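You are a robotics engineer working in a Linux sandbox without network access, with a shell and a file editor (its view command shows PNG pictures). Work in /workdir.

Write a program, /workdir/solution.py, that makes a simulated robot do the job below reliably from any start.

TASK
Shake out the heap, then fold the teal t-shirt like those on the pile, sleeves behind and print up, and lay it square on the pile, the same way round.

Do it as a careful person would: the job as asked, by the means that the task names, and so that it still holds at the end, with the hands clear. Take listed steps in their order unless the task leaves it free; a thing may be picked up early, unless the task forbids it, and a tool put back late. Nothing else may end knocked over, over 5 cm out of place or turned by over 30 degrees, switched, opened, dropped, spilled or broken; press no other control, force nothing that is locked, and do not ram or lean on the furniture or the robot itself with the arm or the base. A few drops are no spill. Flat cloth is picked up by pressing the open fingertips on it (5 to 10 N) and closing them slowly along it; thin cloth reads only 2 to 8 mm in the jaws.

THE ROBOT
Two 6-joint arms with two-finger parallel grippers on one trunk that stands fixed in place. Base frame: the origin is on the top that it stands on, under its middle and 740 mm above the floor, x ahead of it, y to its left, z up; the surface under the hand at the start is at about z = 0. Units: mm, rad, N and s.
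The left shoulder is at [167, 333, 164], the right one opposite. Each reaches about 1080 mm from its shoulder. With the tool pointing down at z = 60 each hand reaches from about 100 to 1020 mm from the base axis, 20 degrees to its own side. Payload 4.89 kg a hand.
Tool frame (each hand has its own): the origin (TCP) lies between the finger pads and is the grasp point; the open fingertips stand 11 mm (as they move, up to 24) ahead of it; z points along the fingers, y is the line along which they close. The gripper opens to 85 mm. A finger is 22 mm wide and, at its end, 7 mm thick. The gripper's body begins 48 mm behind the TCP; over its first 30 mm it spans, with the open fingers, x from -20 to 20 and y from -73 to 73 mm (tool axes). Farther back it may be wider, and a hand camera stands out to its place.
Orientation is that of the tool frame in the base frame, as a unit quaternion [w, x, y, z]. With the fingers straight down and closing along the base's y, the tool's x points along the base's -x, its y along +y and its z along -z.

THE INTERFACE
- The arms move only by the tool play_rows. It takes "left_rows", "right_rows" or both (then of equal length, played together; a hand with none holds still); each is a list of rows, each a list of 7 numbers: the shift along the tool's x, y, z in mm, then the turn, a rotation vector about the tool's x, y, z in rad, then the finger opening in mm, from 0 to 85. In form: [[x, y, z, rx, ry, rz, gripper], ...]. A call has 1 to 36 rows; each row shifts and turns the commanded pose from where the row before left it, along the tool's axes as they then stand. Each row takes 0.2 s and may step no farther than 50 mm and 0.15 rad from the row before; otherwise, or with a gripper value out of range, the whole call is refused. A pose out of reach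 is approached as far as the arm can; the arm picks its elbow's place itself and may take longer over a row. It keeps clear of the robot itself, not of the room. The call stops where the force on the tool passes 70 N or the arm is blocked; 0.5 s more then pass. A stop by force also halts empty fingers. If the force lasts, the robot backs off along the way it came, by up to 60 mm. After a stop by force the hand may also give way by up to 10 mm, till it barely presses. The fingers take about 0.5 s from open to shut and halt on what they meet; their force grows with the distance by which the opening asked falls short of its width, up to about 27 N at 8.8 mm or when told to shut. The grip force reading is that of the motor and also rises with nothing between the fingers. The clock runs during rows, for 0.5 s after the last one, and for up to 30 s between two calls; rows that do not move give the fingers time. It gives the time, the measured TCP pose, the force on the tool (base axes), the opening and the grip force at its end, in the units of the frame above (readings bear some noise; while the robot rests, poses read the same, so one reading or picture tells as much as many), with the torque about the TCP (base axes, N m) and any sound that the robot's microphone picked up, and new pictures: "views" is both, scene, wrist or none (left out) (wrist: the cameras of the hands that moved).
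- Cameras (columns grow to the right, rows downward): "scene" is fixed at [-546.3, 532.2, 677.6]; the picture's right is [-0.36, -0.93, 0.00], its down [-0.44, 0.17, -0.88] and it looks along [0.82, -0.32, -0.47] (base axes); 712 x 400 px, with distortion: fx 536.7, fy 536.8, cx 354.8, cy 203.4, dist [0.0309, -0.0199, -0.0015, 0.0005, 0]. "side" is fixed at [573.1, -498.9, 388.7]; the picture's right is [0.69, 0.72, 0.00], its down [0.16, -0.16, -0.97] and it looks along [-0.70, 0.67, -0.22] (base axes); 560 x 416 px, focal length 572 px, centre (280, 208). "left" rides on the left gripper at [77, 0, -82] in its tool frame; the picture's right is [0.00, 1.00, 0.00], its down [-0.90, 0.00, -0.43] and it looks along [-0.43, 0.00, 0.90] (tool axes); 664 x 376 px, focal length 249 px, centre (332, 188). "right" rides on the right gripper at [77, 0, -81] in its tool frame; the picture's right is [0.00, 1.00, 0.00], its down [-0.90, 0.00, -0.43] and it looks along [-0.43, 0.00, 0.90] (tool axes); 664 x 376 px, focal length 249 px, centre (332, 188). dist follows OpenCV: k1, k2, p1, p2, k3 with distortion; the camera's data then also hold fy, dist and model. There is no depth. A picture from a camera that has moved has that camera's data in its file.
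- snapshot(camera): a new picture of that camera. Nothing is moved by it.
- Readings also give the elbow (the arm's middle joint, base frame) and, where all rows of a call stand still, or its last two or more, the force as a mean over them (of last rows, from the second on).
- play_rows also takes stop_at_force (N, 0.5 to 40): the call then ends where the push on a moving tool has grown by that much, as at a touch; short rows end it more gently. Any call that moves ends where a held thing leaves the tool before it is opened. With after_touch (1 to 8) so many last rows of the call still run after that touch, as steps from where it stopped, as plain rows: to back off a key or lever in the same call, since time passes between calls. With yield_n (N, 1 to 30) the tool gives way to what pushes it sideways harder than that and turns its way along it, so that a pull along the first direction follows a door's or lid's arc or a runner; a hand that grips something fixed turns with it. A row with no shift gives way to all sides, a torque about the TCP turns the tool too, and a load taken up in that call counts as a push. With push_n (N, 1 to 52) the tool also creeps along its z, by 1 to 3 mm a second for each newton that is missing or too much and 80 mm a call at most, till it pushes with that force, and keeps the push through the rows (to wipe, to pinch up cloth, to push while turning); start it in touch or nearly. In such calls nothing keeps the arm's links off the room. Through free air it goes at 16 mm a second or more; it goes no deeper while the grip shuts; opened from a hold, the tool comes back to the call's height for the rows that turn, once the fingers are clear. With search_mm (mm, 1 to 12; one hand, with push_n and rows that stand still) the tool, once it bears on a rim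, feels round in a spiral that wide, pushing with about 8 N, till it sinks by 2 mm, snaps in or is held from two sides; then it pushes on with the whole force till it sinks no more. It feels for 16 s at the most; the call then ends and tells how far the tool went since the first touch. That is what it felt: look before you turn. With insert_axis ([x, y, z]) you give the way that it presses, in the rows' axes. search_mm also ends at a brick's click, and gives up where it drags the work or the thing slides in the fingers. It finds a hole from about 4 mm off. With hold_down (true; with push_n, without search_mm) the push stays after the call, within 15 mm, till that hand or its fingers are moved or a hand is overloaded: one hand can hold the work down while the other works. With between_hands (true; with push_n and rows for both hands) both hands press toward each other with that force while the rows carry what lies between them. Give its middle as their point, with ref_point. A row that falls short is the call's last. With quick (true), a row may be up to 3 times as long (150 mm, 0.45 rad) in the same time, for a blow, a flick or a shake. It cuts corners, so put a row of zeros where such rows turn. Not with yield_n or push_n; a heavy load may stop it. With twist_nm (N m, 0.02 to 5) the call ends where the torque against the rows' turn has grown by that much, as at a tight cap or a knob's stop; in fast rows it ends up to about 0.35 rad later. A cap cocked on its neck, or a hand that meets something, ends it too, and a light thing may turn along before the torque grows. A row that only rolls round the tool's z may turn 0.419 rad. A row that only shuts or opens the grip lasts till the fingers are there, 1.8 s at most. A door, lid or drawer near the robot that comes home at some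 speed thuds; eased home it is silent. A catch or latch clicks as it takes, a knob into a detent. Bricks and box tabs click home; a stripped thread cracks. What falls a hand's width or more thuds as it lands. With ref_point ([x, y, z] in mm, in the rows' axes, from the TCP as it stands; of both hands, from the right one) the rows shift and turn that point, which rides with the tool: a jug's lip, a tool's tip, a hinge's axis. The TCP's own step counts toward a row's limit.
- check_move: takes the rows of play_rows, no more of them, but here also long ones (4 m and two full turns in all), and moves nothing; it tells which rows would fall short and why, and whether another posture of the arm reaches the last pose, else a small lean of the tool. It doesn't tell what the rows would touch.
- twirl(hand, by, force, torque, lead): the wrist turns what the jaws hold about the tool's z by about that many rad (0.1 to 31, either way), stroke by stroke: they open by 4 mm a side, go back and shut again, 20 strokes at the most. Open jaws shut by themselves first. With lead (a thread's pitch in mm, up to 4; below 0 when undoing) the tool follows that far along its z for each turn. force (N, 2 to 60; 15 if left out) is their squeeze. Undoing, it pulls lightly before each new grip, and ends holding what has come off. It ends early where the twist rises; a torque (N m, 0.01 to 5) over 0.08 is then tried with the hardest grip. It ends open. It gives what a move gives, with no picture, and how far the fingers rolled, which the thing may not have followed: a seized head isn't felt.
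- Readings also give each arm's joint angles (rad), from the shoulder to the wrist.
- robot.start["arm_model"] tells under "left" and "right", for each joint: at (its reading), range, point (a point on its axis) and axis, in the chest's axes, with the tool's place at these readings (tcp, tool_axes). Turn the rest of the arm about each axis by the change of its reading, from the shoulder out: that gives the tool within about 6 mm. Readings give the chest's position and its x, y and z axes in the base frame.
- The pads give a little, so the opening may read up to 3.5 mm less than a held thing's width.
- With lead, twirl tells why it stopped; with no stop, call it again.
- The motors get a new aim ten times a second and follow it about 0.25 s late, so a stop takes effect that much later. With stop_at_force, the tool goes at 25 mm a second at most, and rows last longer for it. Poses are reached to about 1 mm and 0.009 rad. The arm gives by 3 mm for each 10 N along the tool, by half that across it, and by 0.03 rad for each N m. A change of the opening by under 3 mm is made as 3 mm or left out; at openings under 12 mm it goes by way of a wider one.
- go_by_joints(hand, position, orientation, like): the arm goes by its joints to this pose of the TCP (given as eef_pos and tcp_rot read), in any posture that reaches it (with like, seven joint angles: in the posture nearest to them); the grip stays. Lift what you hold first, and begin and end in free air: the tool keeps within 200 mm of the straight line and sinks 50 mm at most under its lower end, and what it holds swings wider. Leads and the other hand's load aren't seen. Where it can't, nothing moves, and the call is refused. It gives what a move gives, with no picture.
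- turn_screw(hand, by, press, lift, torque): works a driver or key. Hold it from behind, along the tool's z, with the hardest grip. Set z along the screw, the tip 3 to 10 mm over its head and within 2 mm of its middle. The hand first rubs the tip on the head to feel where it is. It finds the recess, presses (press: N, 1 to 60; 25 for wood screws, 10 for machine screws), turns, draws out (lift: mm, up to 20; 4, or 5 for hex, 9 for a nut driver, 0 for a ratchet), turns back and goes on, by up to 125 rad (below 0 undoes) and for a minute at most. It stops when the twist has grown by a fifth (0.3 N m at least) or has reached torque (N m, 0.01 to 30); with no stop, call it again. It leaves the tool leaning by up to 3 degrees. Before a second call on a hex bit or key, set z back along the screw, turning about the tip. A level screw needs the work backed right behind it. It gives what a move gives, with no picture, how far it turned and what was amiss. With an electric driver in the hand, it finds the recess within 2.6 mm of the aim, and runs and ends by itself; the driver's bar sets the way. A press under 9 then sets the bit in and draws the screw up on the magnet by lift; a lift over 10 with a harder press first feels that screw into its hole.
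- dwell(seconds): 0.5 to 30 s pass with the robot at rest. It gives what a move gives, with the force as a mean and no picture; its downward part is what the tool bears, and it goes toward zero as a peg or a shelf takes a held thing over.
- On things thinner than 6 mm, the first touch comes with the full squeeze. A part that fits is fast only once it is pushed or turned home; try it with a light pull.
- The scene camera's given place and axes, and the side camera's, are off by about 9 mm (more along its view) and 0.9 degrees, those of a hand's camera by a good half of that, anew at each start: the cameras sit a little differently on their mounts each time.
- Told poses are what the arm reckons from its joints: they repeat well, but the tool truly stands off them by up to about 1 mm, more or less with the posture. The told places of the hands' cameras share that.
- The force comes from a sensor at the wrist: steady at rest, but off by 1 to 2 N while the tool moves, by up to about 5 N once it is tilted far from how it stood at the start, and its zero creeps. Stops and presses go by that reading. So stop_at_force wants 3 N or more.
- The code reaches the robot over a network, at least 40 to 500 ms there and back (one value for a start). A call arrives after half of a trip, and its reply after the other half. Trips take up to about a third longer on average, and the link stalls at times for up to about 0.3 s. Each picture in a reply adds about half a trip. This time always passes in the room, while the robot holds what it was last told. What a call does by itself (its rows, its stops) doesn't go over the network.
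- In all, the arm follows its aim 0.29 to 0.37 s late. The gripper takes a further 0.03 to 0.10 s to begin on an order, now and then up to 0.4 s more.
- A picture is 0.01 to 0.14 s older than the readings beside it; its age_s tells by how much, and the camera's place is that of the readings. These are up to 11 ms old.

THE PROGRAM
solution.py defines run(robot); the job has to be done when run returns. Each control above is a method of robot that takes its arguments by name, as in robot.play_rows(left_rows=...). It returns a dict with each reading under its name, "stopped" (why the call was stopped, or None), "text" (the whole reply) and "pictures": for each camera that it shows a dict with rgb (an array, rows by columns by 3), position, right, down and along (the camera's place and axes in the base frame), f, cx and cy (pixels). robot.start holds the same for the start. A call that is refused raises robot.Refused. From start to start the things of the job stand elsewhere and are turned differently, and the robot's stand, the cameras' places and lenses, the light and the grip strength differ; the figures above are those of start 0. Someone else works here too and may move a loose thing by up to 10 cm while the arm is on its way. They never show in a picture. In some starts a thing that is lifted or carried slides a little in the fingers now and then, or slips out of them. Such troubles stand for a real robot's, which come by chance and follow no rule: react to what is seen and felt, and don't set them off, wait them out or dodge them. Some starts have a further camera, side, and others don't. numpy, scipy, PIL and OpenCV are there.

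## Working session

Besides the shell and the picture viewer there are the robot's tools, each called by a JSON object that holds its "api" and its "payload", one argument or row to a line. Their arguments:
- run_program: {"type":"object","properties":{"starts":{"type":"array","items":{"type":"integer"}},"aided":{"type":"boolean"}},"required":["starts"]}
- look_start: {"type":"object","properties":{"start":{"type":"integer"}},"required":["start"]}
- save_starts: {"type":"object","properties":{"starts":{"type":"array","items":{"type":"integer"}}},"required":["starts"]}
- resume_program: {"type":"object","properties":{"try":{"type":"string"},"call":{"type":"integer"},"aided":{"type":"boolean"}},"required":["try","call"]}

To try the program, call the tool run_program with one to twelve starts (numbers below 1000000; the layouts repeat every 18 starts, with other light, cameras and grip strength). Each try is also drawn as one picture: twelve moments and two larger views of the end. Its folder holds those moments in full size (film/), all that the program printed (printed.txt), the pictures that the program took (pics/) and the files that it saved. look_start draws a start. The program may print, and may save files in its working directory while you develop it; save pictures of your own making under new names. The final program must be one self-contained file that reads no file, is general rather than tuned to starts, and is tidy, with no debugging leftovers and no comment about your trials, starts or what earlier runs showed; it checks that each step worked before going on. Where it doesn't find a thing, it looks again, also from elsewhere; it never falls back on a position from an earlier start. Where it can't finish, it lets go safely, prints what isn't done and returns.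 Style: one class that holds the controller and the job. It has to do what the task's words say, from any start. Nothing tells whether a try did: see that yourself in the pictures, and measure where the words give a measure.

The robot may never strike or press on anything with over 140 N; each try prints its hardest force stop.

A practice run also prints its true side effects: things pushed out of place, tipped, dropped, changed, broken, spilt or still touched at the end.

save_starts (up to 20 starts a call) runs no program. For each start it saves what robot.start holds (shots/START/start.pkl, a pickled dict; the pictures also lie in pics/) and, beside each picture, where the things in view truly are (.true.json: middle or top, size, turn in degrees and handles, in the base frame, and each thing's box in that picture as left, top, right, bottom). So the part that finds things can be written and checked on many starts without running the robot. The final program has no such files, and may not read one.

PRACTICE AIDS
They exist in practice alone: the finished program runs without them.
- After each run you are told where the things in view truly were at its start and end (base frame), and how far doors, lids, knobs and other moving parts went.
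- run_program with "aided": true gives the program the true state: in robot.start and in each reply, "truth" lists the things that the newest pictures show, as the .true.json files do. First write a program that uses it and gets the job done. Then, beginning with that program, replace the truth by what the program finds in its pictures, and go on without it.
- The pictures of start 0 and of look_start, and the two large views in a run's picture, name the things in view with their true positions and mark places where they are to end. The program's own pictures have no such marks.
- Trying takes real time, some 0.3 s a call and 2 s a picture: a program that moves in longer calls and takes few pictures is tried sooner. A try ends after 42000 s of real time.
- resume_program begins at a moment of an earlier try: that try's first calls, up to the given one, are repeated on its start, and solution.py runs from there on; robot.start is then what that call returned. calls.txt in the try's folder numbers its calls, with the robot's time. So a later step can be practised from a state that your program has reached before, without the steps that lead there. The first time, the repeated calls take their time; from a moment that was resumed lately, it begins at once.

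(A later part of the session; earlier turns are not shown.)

```bash
cd /workdir && sed -n 520,930p solution.py
```

```text
        grey = (255 * np.sqrt(grey / np.percentile(grey, 97)).clip(0, 1)).astype(np.uint8)
        points, marks = cv2.SIFT_create(0, 4, 0.012, 12, 1.4, True).detectAndCompute(grey, None)
        uv = (np.array([p.pt for p in points]) + 0.5 - picture.centre) / picture.f
        keep = self.past_fingers(uv[:, 0], uv[:, 1] + 0.03)
        rays = np.column_stack([uv, np.ones(len(uv))])[keep]
        return SimpleNamespace(rays=rays / np.linalg.norm(rays, axis=1, keepdims=True),
                               marks=np.sqrt(marks / marks.sum(1, keepdims=True))[keep],
                               sizes=np.array([p.size for p in points])[keep])

    @staticmethod
    def meeting(a, ray_a, b, ray_b):
        """By what angle two rays miss each other, how far along each they come closest, and their angle's sine."""
        normal = np.cross(ray_a, ray_b)
        sine = np.maximum(np.linalg.norm(normal, axis=-1), 1e-6)
        far_a, far_b = ((np.cross(b - a, ray) * normal).sum(-1) / sine ** 2 for ray in (ray_b, ray_a))
        return ((b - a) * normal).sum(-1) / sine / np.maximum(np.hypot(far_a, far_b), 1), far_a, far_b, sine

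    def pair_up(self, first, second, a, b):
        """The pairs of features of two pictures that look alike and can be the same spot on or near the table."""
        unlike = np.sqrt(np.maximum(2 - 2 * a.marks @ b.marks.T, 0))
        p, q = np.nonzero(unlike < 0.53)
        ray_a, ray_b = a.rays[p] @ first.axes.T, b.rays[q] @ second.axes.T
        miss, far_a, far_b, sine = self.meeting(first.place, ray_a, second.place, ray_b)
        point = first.place + far_a[:, None] * ray_a
        likely = (np.abs(miss) < 0.04) & (np.minimum(far_a, far_b) > 100) & (np.maximum(far_a, far_b) < 1100)
        likely &= (sine > 0.15) & (point[:, Z] > -40) & ((point[:, Z] < 170) | (point[:, Y] > self.shelf))
        likely &= np.minimum(*(apart(point, self.base[h]) for h in HANDS)) > 130
        likely &= np.abs(np.log(np.abs(a.sizes[p] * far_a / (b.sizes[q] * far_b + 1e-9)) + 1e-9)) < 0.43
        unlike[p[~likely], q[~likely]] = 2
        best, two = unlike.argmin(1), np.partition(unlike, 1, axis=1)
        sure = (unlike.argmin(0)[best] == np.arange(len(best))) & (two[:, 0] < np.minimum(0.42, 0.8 * two[:, 1]))
        return zip(np.flatnonzero(sure), best[sure])

    def calibrate(self, pictures):
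        """Finds how the hand cameras sit on their mounts, from the marks that several pictures share."""
        found, matches = [self.features(p) for p in pictures], []
        for (i, a), (j, b) in itertools.combinations(enumerate(found), 2):
            matches += [(i, j, *a.rays[p], *b.rays[q], np.hypot(a.sizes[p], b.sizes[q])) for p, q in self.pair_up(pictures[i], pictures[j], a, b)]
        if len(matches) < 60:
            return
        matches = np.array(matches)
        i, j = matches[:, :2].T.astype(int)
        places, axes = np.array([p.place for p in pictures]), np.array([p.axes for p in pictures])
        owner, usual = [HANDS.index(p.hand) for p in pictures], np.array([4.5] * 3 + [0.008] * 3)

        def misses(guess):
            mount = (guess.reshape(2, 6) * usual)[owner]
            turned = axes @ Rotation.from_rotvec(mount[:, 3:]).as_matrix()
            moved = places + np.einsum("nij,nj->ni", axes, mount[:, :3])
            miss = self.meeting(moved[i], np.einsum("nij,nj->ni", turned[i], matches[:, 2:5]),
                                moved[j], np.einsum("nij,nj->ni", turned[j], matches[:, 5:8]))[0]
            return miss / np.hypot(0.0012, 0.00018 * matches[:, 8])

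        guess = np.zeros(12)
        for tolerance in np.geomspace(18, 2, 12):
            weights = 1 / (1 + (misses(guess) / tolerance) ** 2)
            guess = least_squares(lambda g: np.r_[misses(g) * weights, g], guess, max_nfev=5).x
        self.mount = dict(zip(HANDS, guess.reshape(2, 6) * usual))
        for picture in pictures:
            picture.place = picture.place + picture.axes @ self.mount[picture.hand][:3]
            picture.axes = picture.axes @ Rotation.from_rotvec(self.mount[picture.hand][3:]).as_matrix()

    def plan_view(self, picture, z):
        """The picture spread over the grid at height z, white-balanced on the table, and where it is valid."""
        local = (np.stack([GRID_X, GRID_Y, np.full_like(GRID_X, z)], -1) - picture.place) @ picture.axes
        uv = local[..., :2] / np.maximum(local[..., 2:], 1.0)
        pixel = (picture.centre + picture.f * uv - 0.5).astype(np.float32)
        valid = (pixel > 0).all(-1) & (pixel < np.array(picture.rgb.shape[1::-1]) - 1).all(-1)
        valid &= self.past_fingers(uv[..., 0], uv[..., 1])
        smooth = cv2.GaussianBlur(picture.rgb.astype(np.float32), (0, 0), 0.6)
        view = cv2.remap(smooth, pixel.clip(-9, 9999), None, cv2.INTER_LINEAR, borderMode=cv2.BORDER_REPLICATE)
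        sample = view[valid & (GRID_X > 100) & (GRID_X < 720) & (np.abs(GRID_Y) < 470)][::7]
        grey = sample[np.ptp(sample, axis=1) < 0.3 * sample.max(1)]
        return view / np.maximum(np.median(grey if len(grey) > 200 else sample, axis=0), 1), valid

    @staticmethod
    def colours(view):
        """How teal and how warm (the print's orange and yellow) each cell is, from 0 to 1."""
        r, g, b = np.moveaxis(view, -1, 0)
        teal = np.clip((g - r) / (g + r + 0.06) / 0.27, 0, 1) * (b < 1.16 * g + 0.02)
        warm = np.clip(((r - b) / (r + b + 0.06) - 0.1) / 0.3, 0, 1) * (r > 0.55)
        return teal, warm

    def hidden(self, picture, z):
        """The cells at height z that the pile and the arms' shoulders hide in this picture."""
        ball = 76 * np.array([unit(way) for way in itertools.product((-1, 0, 1), repeat=3)])
        solids = [np.vstack([end + ball for end in shoulder]) for shoulder in picture.shoulders]
        solids.append(np.array([(*corner, top) for corner in self.box(self.pile, 14) for top in (z, self.pile.top)]))
        eye = picture.place
        return np.any([self.filled(eye + (solid - eye) * (eye[Z] - z) / (eye[Z] - solid[:, Z:])) for solid in solids], 0)

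    def merge(self, pictures, z=2.0, skip_hidden=False):
        """What these pictures together show at height z: cloth, the print's warm colours, and the colour of each cell."""
        total, layers = 0, 0
        for picture in pictures:
            view, valid = self.plan_view(picture, z)
            if skip_hidden:
                valid &= ~self.hidden(picture, z)
            teal, warm = self.colours(view)
            weight = valid / (apart(np.stack([GRID_X, GRID_Y], -1), picture.place) ** 2 + 250.0 ** 2) ** 2 * 1e11
            total, layers = total + weight, layers + np.dstack([np.maximum(teal, warm), warm, view]) * weight[..., None]
        mean = layers / np.maximum(total, 1e-9)[..., None]
        table = (GRID_X > 20) & (GRID_X < self.wall) & (GRID_Y < 590) & (GRID_Y > -580)
        return SimpleNamespace(cloth=(mean[..., 0] > 0.55) & table, warm=(mean[..., 1] > 0.4) & table, seen=total > 0, colour=mean[..., 2:])

    # ------------------------------------------------------------------ shapes on the grid

    @staticmethod
    def index(points):
        return np.round((np.asarray(points)[..., :2] - [GRID_X[0, 0], GRID_Y[0, 0]]) / CELL).astype(int)

    def lookup(self, grid, points):
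        index = self.index(points).clip(0, np.array(grid.shape) - 1)
        return grid[index[..., 0], index[..., 1]]

    def filled(self, points):
        hull = cv2.convexHull(self.index(points)[:, ::-1].astype(np.int32))
        return cv2.fillConvexPoly(np.zeros(GRID_X.shape, np.uint8), hull, 1) > 0

    @staticmethod
    def box(shape, margin=0.0):
        return np.array([shape.centre + i * (shape.length / 2 + margin) * shape.axis + j * (shape.width / 2 + margin) * across(shape.axis)
                         for i, j in ((1, 1), (1, -1), (-1, -1), (-1, 1))])

    @staticmethod
    def blobs(mask, least=4000.0):
        mask = cv2.morphologyEx(mask.astype(np.uint8), cv2.MORPH_OPEN, cv2.getStructuringElement(cv2.MORPH_CROSS, (3, 3)))
        mask = cv2.morphologyEx(mask, cv2.MORPH_CLOSE, np.ones((3, 3), np.uint8))
        contours = cv2.findContours(mask, cv2.RETR_EXTERNAL, cv2.CHAIN_APPROX_NONE)[0]
        found = [cv2.drawContours(np.zeros_like(mask), [c], 0, 1, -1) > 0 for c in contours if cv2.contourArea(c) * CELL ** 2 > least]
        return sorted(found, key=lambda blob: -blob.sum())

    @staticmethod
    def cells(mask):
        return np.column_stack([GRID_X[mask], GRID_Y[mask]])

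    @staticmethod
    def distance(mask):
        """How far each cell is from the mask (mm)."""
        return CELL * np.minimum(cv2.distanceTransform((~mask).astype(np.uint8), cv2.DIST_L2, 5), 999)

    @staticmethod
    def outline(mask):
        contours = cv2.findContours(mask.astype(np.uint8), cv2.RETR_EXTERNAL, cv2.CHAIN_APPROX_NONE)[0]
        return max(contours, key=len)[:, 0, ::-1] * CELL + [GRID_X[0, 0], GRID_Y[0, 0]]

    def corners(self, mask, radius=36.0):
        """The outline's jutting points, each with its outward direction and the share of cloth round it."""
        rim, inside = self.outline(mask), self.cells(mask)
        disc = cv2.getStructuringElement(cv2.MORPH_ELLIPSE, (2 * int(radius / CELL) + 1,) * 2).astype(np.float32)
        share = self.lookup(cv2.filter2D(mask.astype(np.float32), -1, disc / disc.sum()), rim)
        found = []
        for i in np.argsort(share):
            if share[i] < 0.44 and all(apart(rim[i], corner.point) > 45 for corner in found):
                outward = unit(rim[i] - inside[apart(inside, rim[i]) < 45].mean(0))
                found.append(SimpleNamespace(point=rim[i], outward=outward, share=share[i]))
        return found

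    def rectangle(self, mask, towards):
        """The rectangle that the mask fills, with its axis as near to `towards` as it goes."""
        points = self.cells(mask)
        angle = wrap(cv2.minAreaRect(points.astype(np.float32))[2], bearing(towards), 90)
        axis = heading(angle)
        (back, front), (right, left) = (np.percentile(points @ way, (1.5, 98.5)) for way in (axis, across(axis)))
        length, width = (front - back) / 0.97, (left - right) / 0.97
        return SimpleNamespace(centre=axis * (back + front) / 2 + across(axis) * (left + right) / 2, axis=axis,
                               length=length, width=width, fill=len(points) * CELL ** 2 / (length * width))

    # ------------------------------------------------------------------ the workplace

    def survey(self):
        """Looks over the table from several sides: sets the cameras right and finds the wall, the pile and other things."""
        stations = [((380, 280, 490, 0, -20, 0), (380, -150, 490, 0, -20, 0)),
                    ((330, 330, 330, -80, 0, 0), (430, -60, 300, -100, 0, 0)),
                    ((480, 200, 400, -165, 10, 0), (480, -220, 330, -150, 0, 0)),
                    ((430, 160, 260, -100, 0, 15), (360, -280, 400, 60, 0, 0)),
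                    ((400, 200, 330, 80, 0, 0), (520, -130, 300, 165, 0, 0)),
                    ((450, 300, 490, 0, -9, 0), (450, -200, 490, 0, -9, 0))]
        self.mount = {h: np.zeros(6) for h in HANDS}
        views = [self.photograph(dict(zip(HANDS, station))) for station in stations]
        self.calibrate([picture for view in views for picture in view.values()])
        self.wall = self.find_wall(views[-1].values())
        self.measure_clutter(self.find_clutter(views[-1]["left"]))
        self.find_pile([views[0], views[-1]])
        self.map_table()
        self.choose_site()

    def find_wall(self, pictures):
        """Where the table ends ahead: the nearest line across it at which the colour changes."""
        changes = []
        for picture in pictures:
            view, valid = self.plan_view(picture, 0.0)
            strip = np.abs(GRID_Y[0] - picture.place[Y]) < 140
            shade = np.median(np.log(view[:, strip] + 0.02), axis=1)
            step = np.abs(shade[6:] - shade[:-6]).sum(1) + 4 * np.abs((shade[6:] - shade[:-6]) @ [1, 0, -1])
            changes.append(step * valid[3:-3, strip].all(1))
        change = np.min(changes, 0) * (GRID_X[3:-3, 0] > 640)
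        return GRID_X[3 + np.argmax(change > 0.6 * change.max()), 0] if change.max() > 0.12 else 730.0

    def find_clutter(self, picture):
        """The part of the table that is taken: on its left side, from the first edge outward that is too sharp for a shadow's."""
        view, valid = self.plan_view(picture, 55.0)
        shade = np.log(view.mean(-1) + 0.25).astype(np.float32)
        slope = np.hypot(*np.gradient(cv2.GaussianBlur(shade, (0, 0), 1.3) - cv2.GaussianBlur(shade, (0, 0), 4)))
        teal = cv2.blur(np.maximum(*self.colours(view)).astype(np.float32), (5, 5))
        cloth = self.distance((teal > 0.4) & (GRID_Y < 600)) < 30
        edges = (slope > 0.013) & (self.distance(~valid) > 12) & ~cloth & (GRID_Y > 150) & (GRID_X < self.wall - 70)
        _, labels, stats, _ = cv2.connectedComponentsWithStats(edges.astype(np.uint8))
        edges &= stats[:, 2:4].max(1)[labels] * CELL > 70
        taken = np.maximum.accumulate(edges | (GRID_Y > 600), axis=1)
        nearest = np.argmax(valid.any(1)) + 14
        taken[:nearest] = taken[nearest]
        return cv2.morphologyEx(taken.astype(np.uint8), cv2.MORPH_CLOSE, np.ones((61, 1), np.uint8)) > 0

    def measure_clutter(self, rough):
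        """Measures what stands on the table's left side from right above its edge."""
        edge = GRID_Y[rough & (GRID_X > 250)].min()
        picture = self.photograph({"left": (440, min(edge + 30, 500), 490, 0, -9, 0)})["left"]
        self.clutter = (self.find_clutter(picture) & (self.distance(rough) < 14)) | (self.distance(~rough) > 22)

    def find_pile(self, views):
        """Finds the squarest printed block of cloth in these pairs of pictures, and measures it from above."""
        best, choice = 0.0, None
        for view in views:
            plan = self.merge([view["right"]], 60.0)
            for blob in self.blobs(plan.cloth, 25000):
                score = self.rectangle(blob, (1, 0)).fill + 0.2 * ((plan.warm & blob).sum() > 250)
                if score > best + 0.03:
                    best, choice = score, self.cells(blob).mean(0)
        if choice is None or not self.measure_pile(choice):
            raise Trouble("the pile can't be made out")

    def view_block(self, near):
        """The printed block of cloth near this place, measured from above, or None if no print shows there."""
        pictures = self.photograph({"right": (near[X] + 115, near[Y], 420, 0, -18, 0),
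                                    "left": (near[X] + 115, near[Y] + 330, 420, 0, -18, -14)})
        close, rays = self.distance(self.filled(np.array([near]))) < 250, []
        for picture in pictures.values():
            plan = self.merge([picture], 60.0)
            blob = max(self.blobs(plan.cloth & close) or [close], key=lambda b: (b & (self.distance(~close) > 150)).sum())
            if (plan.warm & blob).sum() < 150:
                return None
            rays += [picture.place, unit(np.array([*self.cells(plan.warm & blob).mean(0), 60.0]) - picture.place)]
        mark = rays[0] + self.meeting(*rays)[1] * rays[1]
        plan = self.merge([pictures["right"]], mark[Z] - 8)
        blob = min(self.blobs(plan.cloth) or [close], key=lambda b: self.lookup(self.distance(b), mark))
        block = self.rectangle(blob, self.cells(blob).mean(0) - mark[:2])
        block.top, block.mark, block.cells, block.printed = mark[Z], mark[:2], self.cells(blob), (plan.warm & blob).sum()
        return block

    def measure_pile(self, near):
        """Measures the pile from above; returns whether it showed as a clean block with nothing new on top."""
        for _ in range(3):
            pile = self.view_block(near)
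            if pile and apart(pile.centre, near) < 45:
                was = self.pile or pile
                if pile.fill > 0.85 and max(pile.top - was.top, pile.length - was.length, pile.width - was.width) < 10:
                    self.pile, self.clutter_top = pile, max(pile.top, 60.0)
                    return True
            near = pile.centre if pile else near + self.random.normal(0, 30, 2)
        return False

    def follow_things(self, pictures):
        """Measures the pile and the other things anew if the pictures show that they have been moved."""
        rough, plan = self.find_clutter(pictures["left"]), self.merge([pictures["right"]], self.pile.top)
        if (rough & (self.free > 25) & (GRID_X > 250)).sum() * CELL ** 2 > 2000:
            self.measure_clutter(rough)
        if self.lookup(plan.seen & (self.distance(plan.cloth) > 6), self.box(self.pile, -16)).any():
            self.measure_pile(self.pile.centre)
        self.map_table()

    def map_table(self):
        """Notes how far each place is from the other things, and the line along which the table is freest."""
        taken = self.clutter | self.filled(self.box(self.pile, 8))
        self.free = self.distance(taken) - self.distance(~taken) - 5
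        first, last = self.index((300, self.pile.centre[Y])), self.index((600, 0))
        self.middle = self.pile.centre[Y] + CELL * np.argmax(self.free[first[X]:last[X], first[Y]:].min(0))

    def choose_site(self):
        """Picks where to fold the shirt: lengthwise, clear of other things, in reach, and not where it has often failed."""
        x, y, angle = (a.ravel() for a in np.meshgrid(np.arange(130, 270, 8), np.arange(-60, 300, 4), np.arange(-32, 33, 2)))
        down = heading(angle).T

        def place(u, v):
            return np.column_stack([x, y]) + u * down + v * across(down.T).T

        def lack(need, have):
            return np.maximum(need - have, 0) ** 2

        tries = sum(apart(place(0, 0), site.top) + apart(place(LENGTH, 0), self.world(site, (LENGTH, 0))) < 80 for site in self.tried_sites)
        cost = tries ** 3 + 0.6 * np.abs(angle) + lack(230, x) / 300 + lack(100, self.lookup(self.free, place(LENGTH / 2, 0)))
        for hand, other in (HANDS, HANDS[::-1]):
            side = SIDE[hand]
            rim = [*self.pattern([(side, NECK, HEM)])[0], complex(LENGTH + 40, side * WIDTH / 2)]
            nearest = np.min([self.lookup(self.free, place(point.real, point.imag)) for point in rim], 0)
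            cuff, hem = place(130, 266 * side), place(460, side * WIDTH / 2)
            lane = np.min([self.lookup(self.free, place(u, 262 * side)) for u in range(130, 260, 12)], 0)
            cost += lack(15, nearest) / 2 + lack(50, nearest) / 150 + np.minimum(lack(37, lane) / 25, 40)
            cost += np.minimum(lack(43, self.lookup(self.free, cuff)) / 20, 15) + np.minimum(lack(58, self.lookup(self.free, hem)) / 70, 20)
            cost += (lack(35, self.wall - place(LENGTH + 32, 262 * side)[:, X]) + lack(82, self.wall - place(LENGTH, 75 * side)[:, X])) / 15
            cost += lack(apart(hem, self.base[other]), 890) / 100 + lack(270, apart(cuff, self.base[hand])) / 100
        self.site = SimpleNamespace(top=place(0, 0)[cost.argmin()], down=down[cost.argmin()])

    # ------------------------------------------------------------------ making out the shirt

    def look(self):
        """The loose shirt as it now lies on the table."""
        pictures = []
        for x, reach, lean in ((450, 140, -9), (340, 190, -24), (520, 300, -9)):
            pair = self.photograph({h: (x, self.middle + reach * SIDE[h], 490, 0, lean, 0) for h in HANDS})
            if not pictures:
                self.follow_things(pair)
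            pictures += pair.values()
            plan = self.merge(pictures, skip_hidden=True)
            blobs = self.blobs(plan.cloth)
            unseen = ~plan.seen & ~self.filled(self.box(self.pile, 90))
            if blobs and (self.distance(unseen)[blobs[0]] < 5).sum() < 12:
                break
        if not blobs:
            raise Trouble("the shirt isn't to be seen")
        return self.describe(blobs[0], plan)

    def describe(self, mask, plan):
        depth = cv2.GaussianBlur(self.distance(mask) - self.distance(~mask), (0, 0), 1.5)
        slope = np.gradient(depth)
        red, teal = plan.colour[..., 0], plan.colour[..., 1:].mean(-1) + 0.02
        ink = (red > np.median(red[mask]) + 0.3) & (depth < -12)
        shade = np.log(teal / np.median(teal[mask])).clip(-0.4, 0.15) * (self.distance(ink) > 3)
        return SimpleNamespace(mask=mask, rim=self.outline(mask), cells=self.cells(mask), area=mask.sum() * CELL ** 2,
                               seen=plan.seen, ink=self.cells(ink), shade=shade, corners=self.corners(mask),
                               depth=depth, normal=(slope[0] + 1j * slope[1]) / np.maximum(np.hypot(*slope), 1e-6))

    @staticmethod
    def local(shirt, points):
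        """Points as distance down from the neck's top and sideways from the middle line."""
        return (points - shirt.top) @ np.column_stack([shirt.down, across(shirt.down)])

    @staticmethod
    def world(shirt, points):
        return shirt.top + np.asarray(points) @ np.array([shirt.down, across(shirt.down)])

    def landmark(self, shirt, which, side):
        return self.world(shirt, OUTLINE[which] * [1, side])

    @staticmethod
    def pattern(runs):
        """Points and normals, as complex numbers, along runs (side, first, last) of the flat shirt's outline."""
        points, normals = [], []
        for side, first, last in runs:
            for a, b in zip(OUTLINE[first:last], OUTLINE[first + 1:last + 1]):
                count = max(int(apart(a, b) / 9), 2)
                points += list((a + np.outer((np.arange(count) + 0.5) / count, b - a)) * [1, side])
                normals += [across(unit(b - a)) * [1, side]] * count
        return np.array(points) @ [1, 1j], np.array(normals) @ [1, 1j]

    def agreement(self, view, pattern, places, tolerance=7.0):
        """How much of the pattern lies on the cloth's outline at each place [x, y, turn], from 0 to 1."""
        turn = np.exp(1j * np.radians(places[:, 2:]))
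        points = places[:, :1] + 1j * places[:, 1:2] + turn * pattern[0]
        points = np.stack([points.real, points.imag], -1)
        facing = np.maximum((self.lookup(view.normal, points) / (turn * pattern[1])).real, 0)
        return (np.exp(-(self.lookup(view.depth, points) / tolerance) ** 2) * facing ** 4).mean(1)

    def match(self, view, runs, anchor, places):
        """The shirt's frame in which these runs fit the cloth's outline best, given rough places of one point."""
        points, normals = self.pattern(runs)
        steps, best = np.array(list(itertools.product((-1, 0, 1), repeat=3))), np.array(places, float)
        turn = 60 / np.abs(points - complex(*anchor)).mean()
        for size in (7, 5, 3.5, 2.5, 1.5, 1, 1):
            tries = (best[:, None] + steps * size * [1, 1, turn]).reshape(-1, 3)
            scores = self.agreement(view, (points - complex(*anchor), normals), tries, max(7, 2 * size))
            best = tries[np.argsort(-scores)[:4]]
        down = heading(best[0, 2])
        return SimpleNamespace(top=best[0, :2] - anchor[0] * down - anchor[1] * across(down), down=down, score=scores.max())

    def find_sleeves(self, view, hem):
        """The sleeves that lie flat, best first, each as the shirt's frame that it implies."""
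        found = []
        for side, corner in itertools.product((1, -1), view.corners):
            places = [(*corner.point, bearing(corner.outward) - 100 * side + swing) for swing in (-15, 0, 15)]
            sleeve = self.match(view, [(side, SHOULDER, WAIST)], OUTLINE[CUFF] * [1, side], places)
            on_hem = hem and hem.misfit < 18 and any(corner is other for other in hem.corners.values())
            if sleeve.score > (0.8 if on_hem else 0.7) and apart(corner.point, self.landmark(sleeve, CUFF, side)) < 30:
                sleeve.side, sleeve.cuff = side, corner
                found.append(sleeve)
        return sorted(found, key=lambda sleeve: -sleeve.score)

    def find_hem(self, view):
        """The shirt's frame by the two corners that look most like the hem's: a body apart, between straight edges."""
        off_rim, found = np.abs(view.depth), []
        for a, b in itertools.permutations(view.corners, 2):
            span, body, middle = apart(a.point, b.point), across(unit(b.point - a.point)), (a.point + b.point) / 2
            if abs(span - WIDTH) > 60 or not self.lookup(view.mask, middle + np.outer([50, 110, 170], body)).all():
                continue
            misfit = self.lookup(off_rim, np.linspace(a.point, b.point, 15)).mean() + abs(span - WIDTH + 5) / 8
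            for corner in (a, b):
                misfit += min(self.lookup(off_rim, corner.point + np.outer(np.arange(20, 200, 15), heading(bearing(body) + swing))).mean()
                              + abs(swing) / 4 for swing in range(-24, 25, 3))
            rank = misfit + 6 * (self.was_held(a) + self.was_held(b)) * (view.area < 140000)
            found.append(SimpleNamespace(top=middle + LENGTH * body, down=-body, corners={1: b, -1: a}, misfit=misfit, rank=rank))
        return min((hem for hem in found if hem.misfit < 28), key=lambda hem: hem.rank, default=None)

    def find_shirt(self, view, guesses):
        """The frame in which the flat shirt's whole outline fits the cloth best."""
        middle = np.array([LENGTH / 2, 0])
        return self.match(view, [(side, NAPE, HEM_MIDDLE) for side in (1, -1)], middle,
                          [(*self.world(guess, middle), bearing(guess.down)) for guess in guesses])

    def centred(self, view, shirt):
        """The frame shifted so that its middle line runs through the middles of the neck and of the waist."""
        u, v = self.local(shirt, view.rim).T
```

```bash
cd /workdir && sed -n 930,1230p solution.py
```

```text
        u, v = self.local(shirt, view.rim).T
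        peaks = []
        for side in (1, -1):
            off = side * v - OUTLINE[NECK, 1]
            depth = np.where(np.abs(off) < 30, u + 0.1 * np.abs(off) - 0.05 * off, LENGTH)
            peaks.append(v[depth < depth.min() + 2.5].mean())
        neck = self.world(shirt, (0, np.mean(peaks) * (94 < np.ptp(peaks) < 128)))
        waist = self.world(shirt, np.mean([self.reach(view, shirt, (420, 0), (0, side)) for side in (1, -1)], 0))
        return SimpleNamespace(top=neck, down=unit(waist - neck))

    def misfit(self, view, shirt, left=300.0, right=300.0, length=LENGTH):
        """By how much (mm²) the cloth falls short of the shirt's outline, folded in to these limits, and exceeds it."""
        outline = np.vstack([OUTLINE, OUTLINE[::-1] * [1, -1]])
        flat = cv2.fillPoly(np.zeros(GRID_X.shape, np.uint8), [self.index(self.world(shirt, outline))[:, ::-1].astype(np.int32)], 1) > 0
        flat &= self.filled(self.world(shirt, [(-10, left), (length + 1, left), (length + 1, -right), (-10, -right)]))
        missing = self.local(shirt, self.cells(flat & view.seen & (view.depth > 8)))
        beyond = self.local(shirt, self.cells(view.mask & (self.distance(flat) > 12)))
        return SimpleNamespace(missing=len(missing) * CELL ** 2, missing_middle=(np.abs(missing[:, 1]) < 130).sum() * CELL ** 2,
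                               excess=((beyond[:, 0] > 0) | (np.abs(beyond[:, 1]) > min(left, right))).sum() * CELL ** 2)

    def find_cuffs(self, view, shirt):
        """The outline's two points that lie farthest out to the sides, at the shoulders' end of the shirt."""
        u, v = self.local(shirt, view.rim).T
        return {side: self.rim_point(view, view.rim[(side * v - 0.15 * u - 0.5 * np.maximum(u - 220, 0)).argmax()]) for side in (1, -1)}

    def find_flap(self, view, hem):
        """The flap that the shoulders form when a shirt has hung by its cuffs, or None if they aren't turned over so.

        It gives two points of the crease, and two of the flap's edge if that shows as a dark line on top.
        """
        depths = [self.reach(view, hem, (300, 90 * side), (-1, 0))[0] for side in (1, -1)]
        if min(depths) < 70 or max(depths) > 195 or np.ptp(depths) > 45:
            return None
        chest, waist = (self.world(hem, np.mean([self.reach(view, hem, (u, 0), (0, side)) for side in (1, -1)], 0)) for u in (290, 430))
        shirt = SimpleNamespace(top=waist - 430 * unit(waist - chest), down=unit(waist - chest))
        crease = {side: self.reach(view, shirt, (300, 100 * side), (-1, 0)) for side in (1, -1)}
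        skew, edges, contrasts = (crease[1] - crease[-1])[0] / 200, {}, []
        for side, (depth, middle) in crease.items():
            lines = np.array(list(itertools.product(np.arange(2 * depth - 64, 2 * depth - 12, 2), np.arange(0.28, 0.62, 0.055) - 2 * side * skew)))
            middle, out = middle - 170 * skew, np.arange(-28, 46, 2.0)
            points = np.stack(np.broadcast_arrays(lines[:, :1] - lines[:, 1:] * out, middle + side * out), -1)
            line, *beyond = (self.lookup(view.shade, self.world(shirt, points + [gap, 0])).mean(1) for gap in (0, 8, 13, 18))
            contrast = np.min(beyond, 0) - line
            edges[side] = self.world(shirt, (lines[contrast.argmax(), 0], middle))
            contrasts.append(contrast.max())
        bare = (np.abs(self.local(shirt, view.ink) - [np.mean(depths) + 42, 0]) < [14, 80]).all(1).sum() > 60
        return SimpleNamespace(crease={side: self.world(shirt, point) for side, point in crease.items()}, edges=edges,
                               on_top=np.mean(contrasts) > 0.075 and not bare)

    def print_up(self, view, shirt):
        """Whether some of the print shows where it would on a shirt that lies on its back."""
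        u, v = self.local(shirt, view.ink).T
        return ((u > 150) & (u < 300) & (np.abs(v) < 120)).sum() > 15

    def was_held(self, corner):
        return any(apart(corner.point, place) < 60 for place in self.held)

    def rim_point(self, view, point):
        """The outline where it comes nearest to the point, the way out from there and the share of cloth round it."""
        edge = view.rim[apart(view.rim, point).argmin()]
        near = view.cells[apart(view.cells, edge) < 45]
        return SimpleNamespace(point=edge, outward=unit(edge - near.mean(0)), share=len(near) * CELL ** 2 / (np.pi * 45 ** 2))

    def corner_near(self, view, point, within):
        corners = [corner for corner in view.corners if apart(corner.point, point) < within]
        return min(corners, key=lambda c: apart(c.point, point) + 250 * c.share, default=None)

    def reach(self, view, shirt, point, way, width=8.0):
        """Where the cloth ends on the line through a point along `way`; all three in the shirt's frame."""
        offset, way = self.local(shirt, view.cells) - point, np.array(way, float)
        band = offset[np.abs(offset @ across(way)) < width] @ way
        if len(band) < 20:
            raise Trouble("the cloth doesn't lie where it should")
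        return point + (np.sort(band)[-int(width / CELL)] + CELL / 2) * way

    # ------------------------------------------------------------------ shaking out and spreading

    def shake(self, hands):
        high = {h: self.pose(h) for h in hands}
        self.play({h: [self.vary(high[h], (0, 0, dz)) for dz in (-115, 0, -115, 0)] for h in hands}, step=149, check=False)
        self.check_hold()

    def shake_out(self, view):
        """Shakes out a bunched shirt by the corner that juts out most, or by another if that has been tried."""
        centre, whim = view.cells.mean(0), 0.01 * self.repeats("shake") ** 2
        corners = sorted(view.corners, key=lambda c: c.share - 0.0012 * apart(c.point, centre) + 0.2 * self.was_held(c) + whim * self.random.normal())
        rim = [self.rim_point(view, point) for point in view.rim[::max(len(view.rim) // 8, 1)]]
        return self.draw_out([self.corner_spot(corner, 17, 45) for corner in corners + rim])

    def draw_out(self, spots):
        """Lifts the shirt at the first of these spots that is in reach, shakes it and draws it out across the table."""

        def sequel(shut, spot_of):
            (hand, grasp), = shut.items()
            yaw = grasp[YAW] + 0.6 * wrap(90 * SIDE[hand] - bearing(spot_of[hand].outward))
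            return {hand: [self.vary(grasp, (0, 0, 60)), [max(grasp[X], 330), grasp[Y], 300, grasp[YAW], 0, 0, 0], *self.trail(hand, yaw)]}

        plan = next(filter(None, (self.plan_grasp([spot], sequel) for spot in spots)), None)
        if plan is None:
            return False
        (hand, track), = plan.tracks.items()
        self.pinch(plan)
        self.play({hand: track[:3]}, step=90)
        self.shake([hand])
        self.play({hand: track[3:]}, step=70)
        self.held = [self.pose(hand)[:2]]
        self.release({hand: np.array([0.0, 8 * SIDE[hand]])})
        return True

    def lay_out(self, corners, end=None, go=(1.0, 0.0), length=470.0, sided=False):
        """Lifts the shirt by two corners, shakes it and lays it down, drawing it along `go` till they are at `end`.

        If `sided`, the first corner comes to lie on the left of `go`. Returns False if this is out of reach.
        """
        spots, go = [self.corner_spot(corner) for corner in corners], np.array(go)
        end = np.array([min(self.wall - 65, 680), self.middle]) if end is None else end
        line = across(go) if go[X] > 0.5 else -across(go)
        start, span = (spots[0].point + spots[1].point) / 2, apart(spots[0].point, spots[1].point)
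        centre = np.array([np.clip(end[X] - 240 * go[X], 400, 450), end[Y] - 160 * go[Y]])

        def sequel(shut, spot_of):
            first, last = wrap(bearing(spot_of["left"].point - spot_of["right"].point), 90), wrap(bearing(line), 90)
            if abs(first - 90) > 125 or (sided and spot_of["left" if go[X] > 0.5 else "right"] is not spots[0]):
                return None
            tracks = {h: [self.vary(shut[h], z=60)] for h in HANDS}
            for hand, grasp in shut.items():
                twist = 0.8 * wrap(first + 90 * (1 - SIDE[hand]) - bearing(spot_of[hand].outward))
                for part, z in ((0.15, 190), (0.4, 330), (0.7, 440), (1, 510)):
                    place = start + (centre - start) * part + SIDE[hand] * span / 2 * heading(first + (last - first) * part)
                    tracks[hand].append([*place, z, grasp[YAW] + (last - first + twist) * part, *grasp[LEAN] * (1 - part), 0])
                tracks[hand].append([*(place + end - centre), self.clutter_top + 20, tracks[hand][-1][YAW], 0, 0, 0])
            return tracks

        plan = self.plan_grasp(spots, sequel)
        if plan is None:
            return False
        self.pinch(plan)
        self.play({h: track[:-1] for h, track in plan.tracks.items()}, step=80)
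        self.check_hold()
        self.span = self.stretch(line)
        self.shake(HANDS)
        ends = {h: np.array([*(end + SIDE[h] * (self.span - 13) / 2 * line), 12, plan.tracks[h][-1][YAW], 0, 0, 0]) for h in HANDS}
        # Cloth that is let go while stretched snaps back and curls up, so the hands close in at the end.
        tracks = self.lay_track(ends, go, length, drag=40, tail=70, give=11)
        if any(track[-3][Z] > self.clutter_top for track in tracks.values()):
            self.play({h: track[:-2] for h, track in tracks.items()}, step=48)
            self.play({h: track[-2:] for h, track in tracks.items()}, step=6, turn=8, stop_at_force=10)
        else:
            self.play(tracks, step=62)
        self.held = [self.pose(h)[:2] for h in HANDS]
        self.release({h: 14 * unit(go + SIDE[h] * line * np.clip(self.lookup(self.free, place) / 14 - 2, -1, 0.7))
                      for h, place in zip(HANDS, self.held)})
        return True

    def stretch(self, line):
        """Draws the hands apart till the cloth between them is taut, and returns how far apart they are."""
        now = self.poses()
        for reach in np.arange((620 - apart(now["left"], now["right"])) / 2, 5, -20):
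            tracks = {h: [self.vary(now[h], SIDE[h] * reach * line)] for h in HANDS}
            if self.clearance(self.complete(tracks)) > -5:
                self.play(tracks, step=10, turn=8, check=False, stop_at_force=3)
                break
        self.check_hold()
        return apart(self.pose("left"), self.pose("right"))

    def lay_track(self, ends, go, length, drag, tail, give=0.0):
        """Waypoints that let hanging cloth down, bottom first, and draw it along `go` till the hands are at `ends`.

        The last `tail` mm are flat, but a hand that passes near other things keeps above them, closes in as far
        as they demand and comes down steeply. At the very end each hand has closed in by `give` at least.
        """
        top, inward = min(self.pose(h)[Z] - ends[h][Z] for h in HANDS), unit(ends["right"][:2] - ends["left"][:2])
        backs = np.arange(0, 135, 5)
        lanes = {h: np.minimum.accumulate(self.lookup(self.free, ends[h][:2] - np.outer(backs, go))) for h in HANDS}
        hurdles = {h: self.clutter_top + 20 - ends[h][Z] for h in HANDS if lanes[h][-1] < 26 and ends[h][Z] < self.clutter_top}
        tail = min([tail] + [1.25 * backs[lanes[h] > 14].max(initial=35) for h in hurdles])
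        insets = {h: np.clip(([14, 21, 21] - np.interp([0.8 * tail, 0.15 * tail, 0], backs, lanes[h])) * (h in hurdles), [0, 0, give], 45) for h in HANDS}
        for short, slack in sorted(itertools.product((0, 0.04, 0.08, 0.13, 0.2, 0.3, 0.45), (0, 12, 30, 60)), key=lambda pair: 100 * pair[0] + pair[1]):
            run, tracks = length + drag - length * short, {}
            for hand in HANDS:
                first, last = np.array([run, min(length + 3, run + 50, top)]), np.array([tail, hurdles.get(hand, 0.45 * tail)])
                stations = [(run, top), *(first + (last - first) * part for part in (0, 0.3, 0.65, 1)), 0.15 * last]
                track = [self.vary(ends[hand], (*(SIDE[hand] * slack * inward - go * back), up)) for back, up in stations]
                for pose in track * bool(give):
                    pose[:2] += SIDE[hand] * inward * max(210 - apart(pose, self.base[hand]), 0)
                tracks[hand] = track + [self.vary(ends[hand], SIDE[hand] * slack * inward)]
                for pose, inset in zip(tracks[hand][-3:], insets[hand]):
                    pose[:2] += SIDE[hand] * inward * max(inset - slack, 0)
            tracks = self.ease(tracks)
            if self.clearance(self.complete(tracks)) > -3 and self.permitted(tracks):
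                return tracks
        raise Trouble("no room to lay the shirt down")

    def open_further(self, view):
        """Lays the shirt out by the two corners that promise to open it most."""
        bunched, ranked = view.area < 80000, []
        for a, b in itertools.combinations(view.corners, 2):
            span = apart(a.point, b.point)
            share = ((view.cells - a.point) @ across(b.point - a.point) > 0).mean()
            score = min(span, 600 if bunched else 380) / 200 - 4 * (a.share + b.share) + 0.12 * self.random.normal()
            score -= (1.0 if bunched else 4.0) * min(share, 1 - share) + 0.2 * (self.was_held(a) + self.was_held(b))
            if span > 170 and not (self.was_held(a) and self.was_held(b)):
                ranked.append((score, a, b))
        return any(self.lay_out(pair) for _, *pair in sorted(ranked, key=lambda entry: -entry[0])[:5])

    def lay_by_diagonal(self, view, hem):
        """Hangs the shirt up by its better cuff and a corner of the hem, so that the other sleeve falls free."""
        cuffs = self.find_cuffs(view, hem)
        side = min(cuffs, key=lambda side: apart(cuffs[side].point, self.landmark(hem, CUFF, side)) + 400 * cuffs[side].share)
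        return any(self.lay_out([cuffs[a * side], hem.corners[b * side]]) for a, b in ((1, -1), (1, 1), (-1, 1)))

    def lay_by_cuffs(self, cuffs, flip, face_up):
        """Hangs the shirt up by both cuffs and lays it down again; the flap comes on top if it is turned over as `flip` says.

        It goes to the site if it then lies on its front and the arms can turn it that far. Else it is laid
        crosswise, from where either hand can take either cuff.
        """
        middle = np.array([min(self.wall - 50, 720) - OUTLINE[CUFF, 1], self.middle])
        crosswise = [(middle + 135 * heading(angle), heading(angle), turn) for turn in (flip, not flip) for angle in (-90, 90)]
        if face_up == flip:
            self.choose_site()
            self.tried_sites.append(self.site)
            straight = self.world(self.site, (138, 0)), -self.site.down, flip
        else:
            straight = np.array([min(self.wall - 168, 605), self.middle]), heading(0), flip
        return any(self.lay_out([cuffs[1], cuffs[-1]][::1 if turn else -1], end, go, 365, sided=True)
                   for end, go, turn in [straight] + crosswise)

    def lay_by_sleeve(self, view, sleeve):
        """Takes the shirt by the cuff of a flat sleeve and by whatever lies where the other cuff should."""
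        place = self.landmark(sleeve, CUFF, -sleeve.side)
        cuffs = {sleeve.side: sleeve.cuff, -sleeve.side: self.corner_near(view, place, 130) or self.rim_point(view, place)}
        return apart(cuffs[1].point, cuffs[-1].point) > 300 and self.lay_by_cuffs(cuffs, True, self.print_up(view, sleeve))

    def unfold(self, flap):
        """Turns the flap of the shoulders, which lies on top of the body, forward onto the table."""
        down = across(unit(flap.crease[-1] - flap.crease[1]))
        spots = [self.edge_spot(edge - 3 * down, down, 1, 26, beyond=0.0, floor=3 * LAYER) for edge in flap.edges.values()]
        return self.fold(spots, [spot.point - down * (2 * (spot.point - flap.crease[1]) @ down + 15) for spot in spots], 10, wipe=19)

    def remedies(self, view, sleeves, hem):
        """Steps, best first, that bring the shirt nearer to lying flat on its front at the site."""
        if hem:
            cuffs, flap, face_up = self.find_cuffs(view, hem), self.find_flap(view, hem), self.print_up(view, hem)
            on_top = bool(flap and flap.on_top)
            if min(side * self.local(hem, cuff.point)[1] for side, cuff in cuffs.items()) > 228:
                if on_top and (face_up or self.at_site(hem)):
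                    yield "unfold", partial(self.unfold, flap)
                yield "cuffs", partial(self.lay_by_cuffs, cuffs, not on_top, face_up)
        for sleeve in sleeves:
            yield "cuffs", partial(self.lay_by_sleeve, view, sleeve)
        if hem:
            yield "diagonal", partial(self.lay_by_diagonal, view, hem)
        if view.area > 60000 or apart(view.rim[::8, None], view.rim).max() > 330 or len(self.held) == 1:
            yield "open", partial(self.open_further, view)
        yield "shake", partial(self.shake_out, view)

    def repeats(self, name):
        """How often in a row this step has been tried; unfolding doesn't break a row of others."""
        steps = [step for step in self.history if step == name or step != "unfold"]
        return len(list(itertools.takewhile(name.__eq__, reversed(steps))))

    def improve(self, view, sleeves, hem):
        """Does the best step that is in reach and hasn't been tried too often; the heap is shaken out first."""
        limits = {"unfold": 3, "cuffs": 6 if self.span > CUFF_SPAN else 2, "diagonal": 2, "open": 3, "shake": 99}
        for name, step in self.remedies(view, sleeves, hem):
            if self.repeats(name) < limits[name] and (self.history or name == "shake"):
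                self.history.append(name)
                if step():
                    return
                self.history.pop()
        raise Trouble("the shirt lies out of reach")

    def at_site(self, shirt):
        return apart(self.world(shirt, (240, 0)), self.world(self.site, (240, 0))) < 60 and shirt.down @ self.site.down > 0.95

    def lies_ready(self, view, shirt):
        off = self.misfit(view, shirt)
        flat = off.missing < 9000 and off.missing_middle < 2200 and off.excess < 3500
        return flat and self.at_site(shirt) and not self.print_up(view, shirt)

    def spread(self):
        """Works on the shirt till it lies smooth on its front at the site; returns how it then lies."""
        mishaps = 0
        while self.has_time() and mishaps < 6:
            view = self.look()
            try:
                hem = self.find_hem(view)
                sleeves = self.find_sleeves(view, hem)
                if sleeves or hem:
                    shirt = self.find_shirt(view, sleeves + [hem] * bool(hem))
                    if self.lies_ready(view, shirt) and not self.repeats("fold"):
                        self.history.append("fold")
                        return view, self.centred(view, shirt)
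                self.improve(view, sleeves, hem)
                mishaps = 0
            except MISHAPS as trouble:
                mishaps += 1
                self.recover(trouble)
        raise Trouble("the shirt could not be spread out")
```

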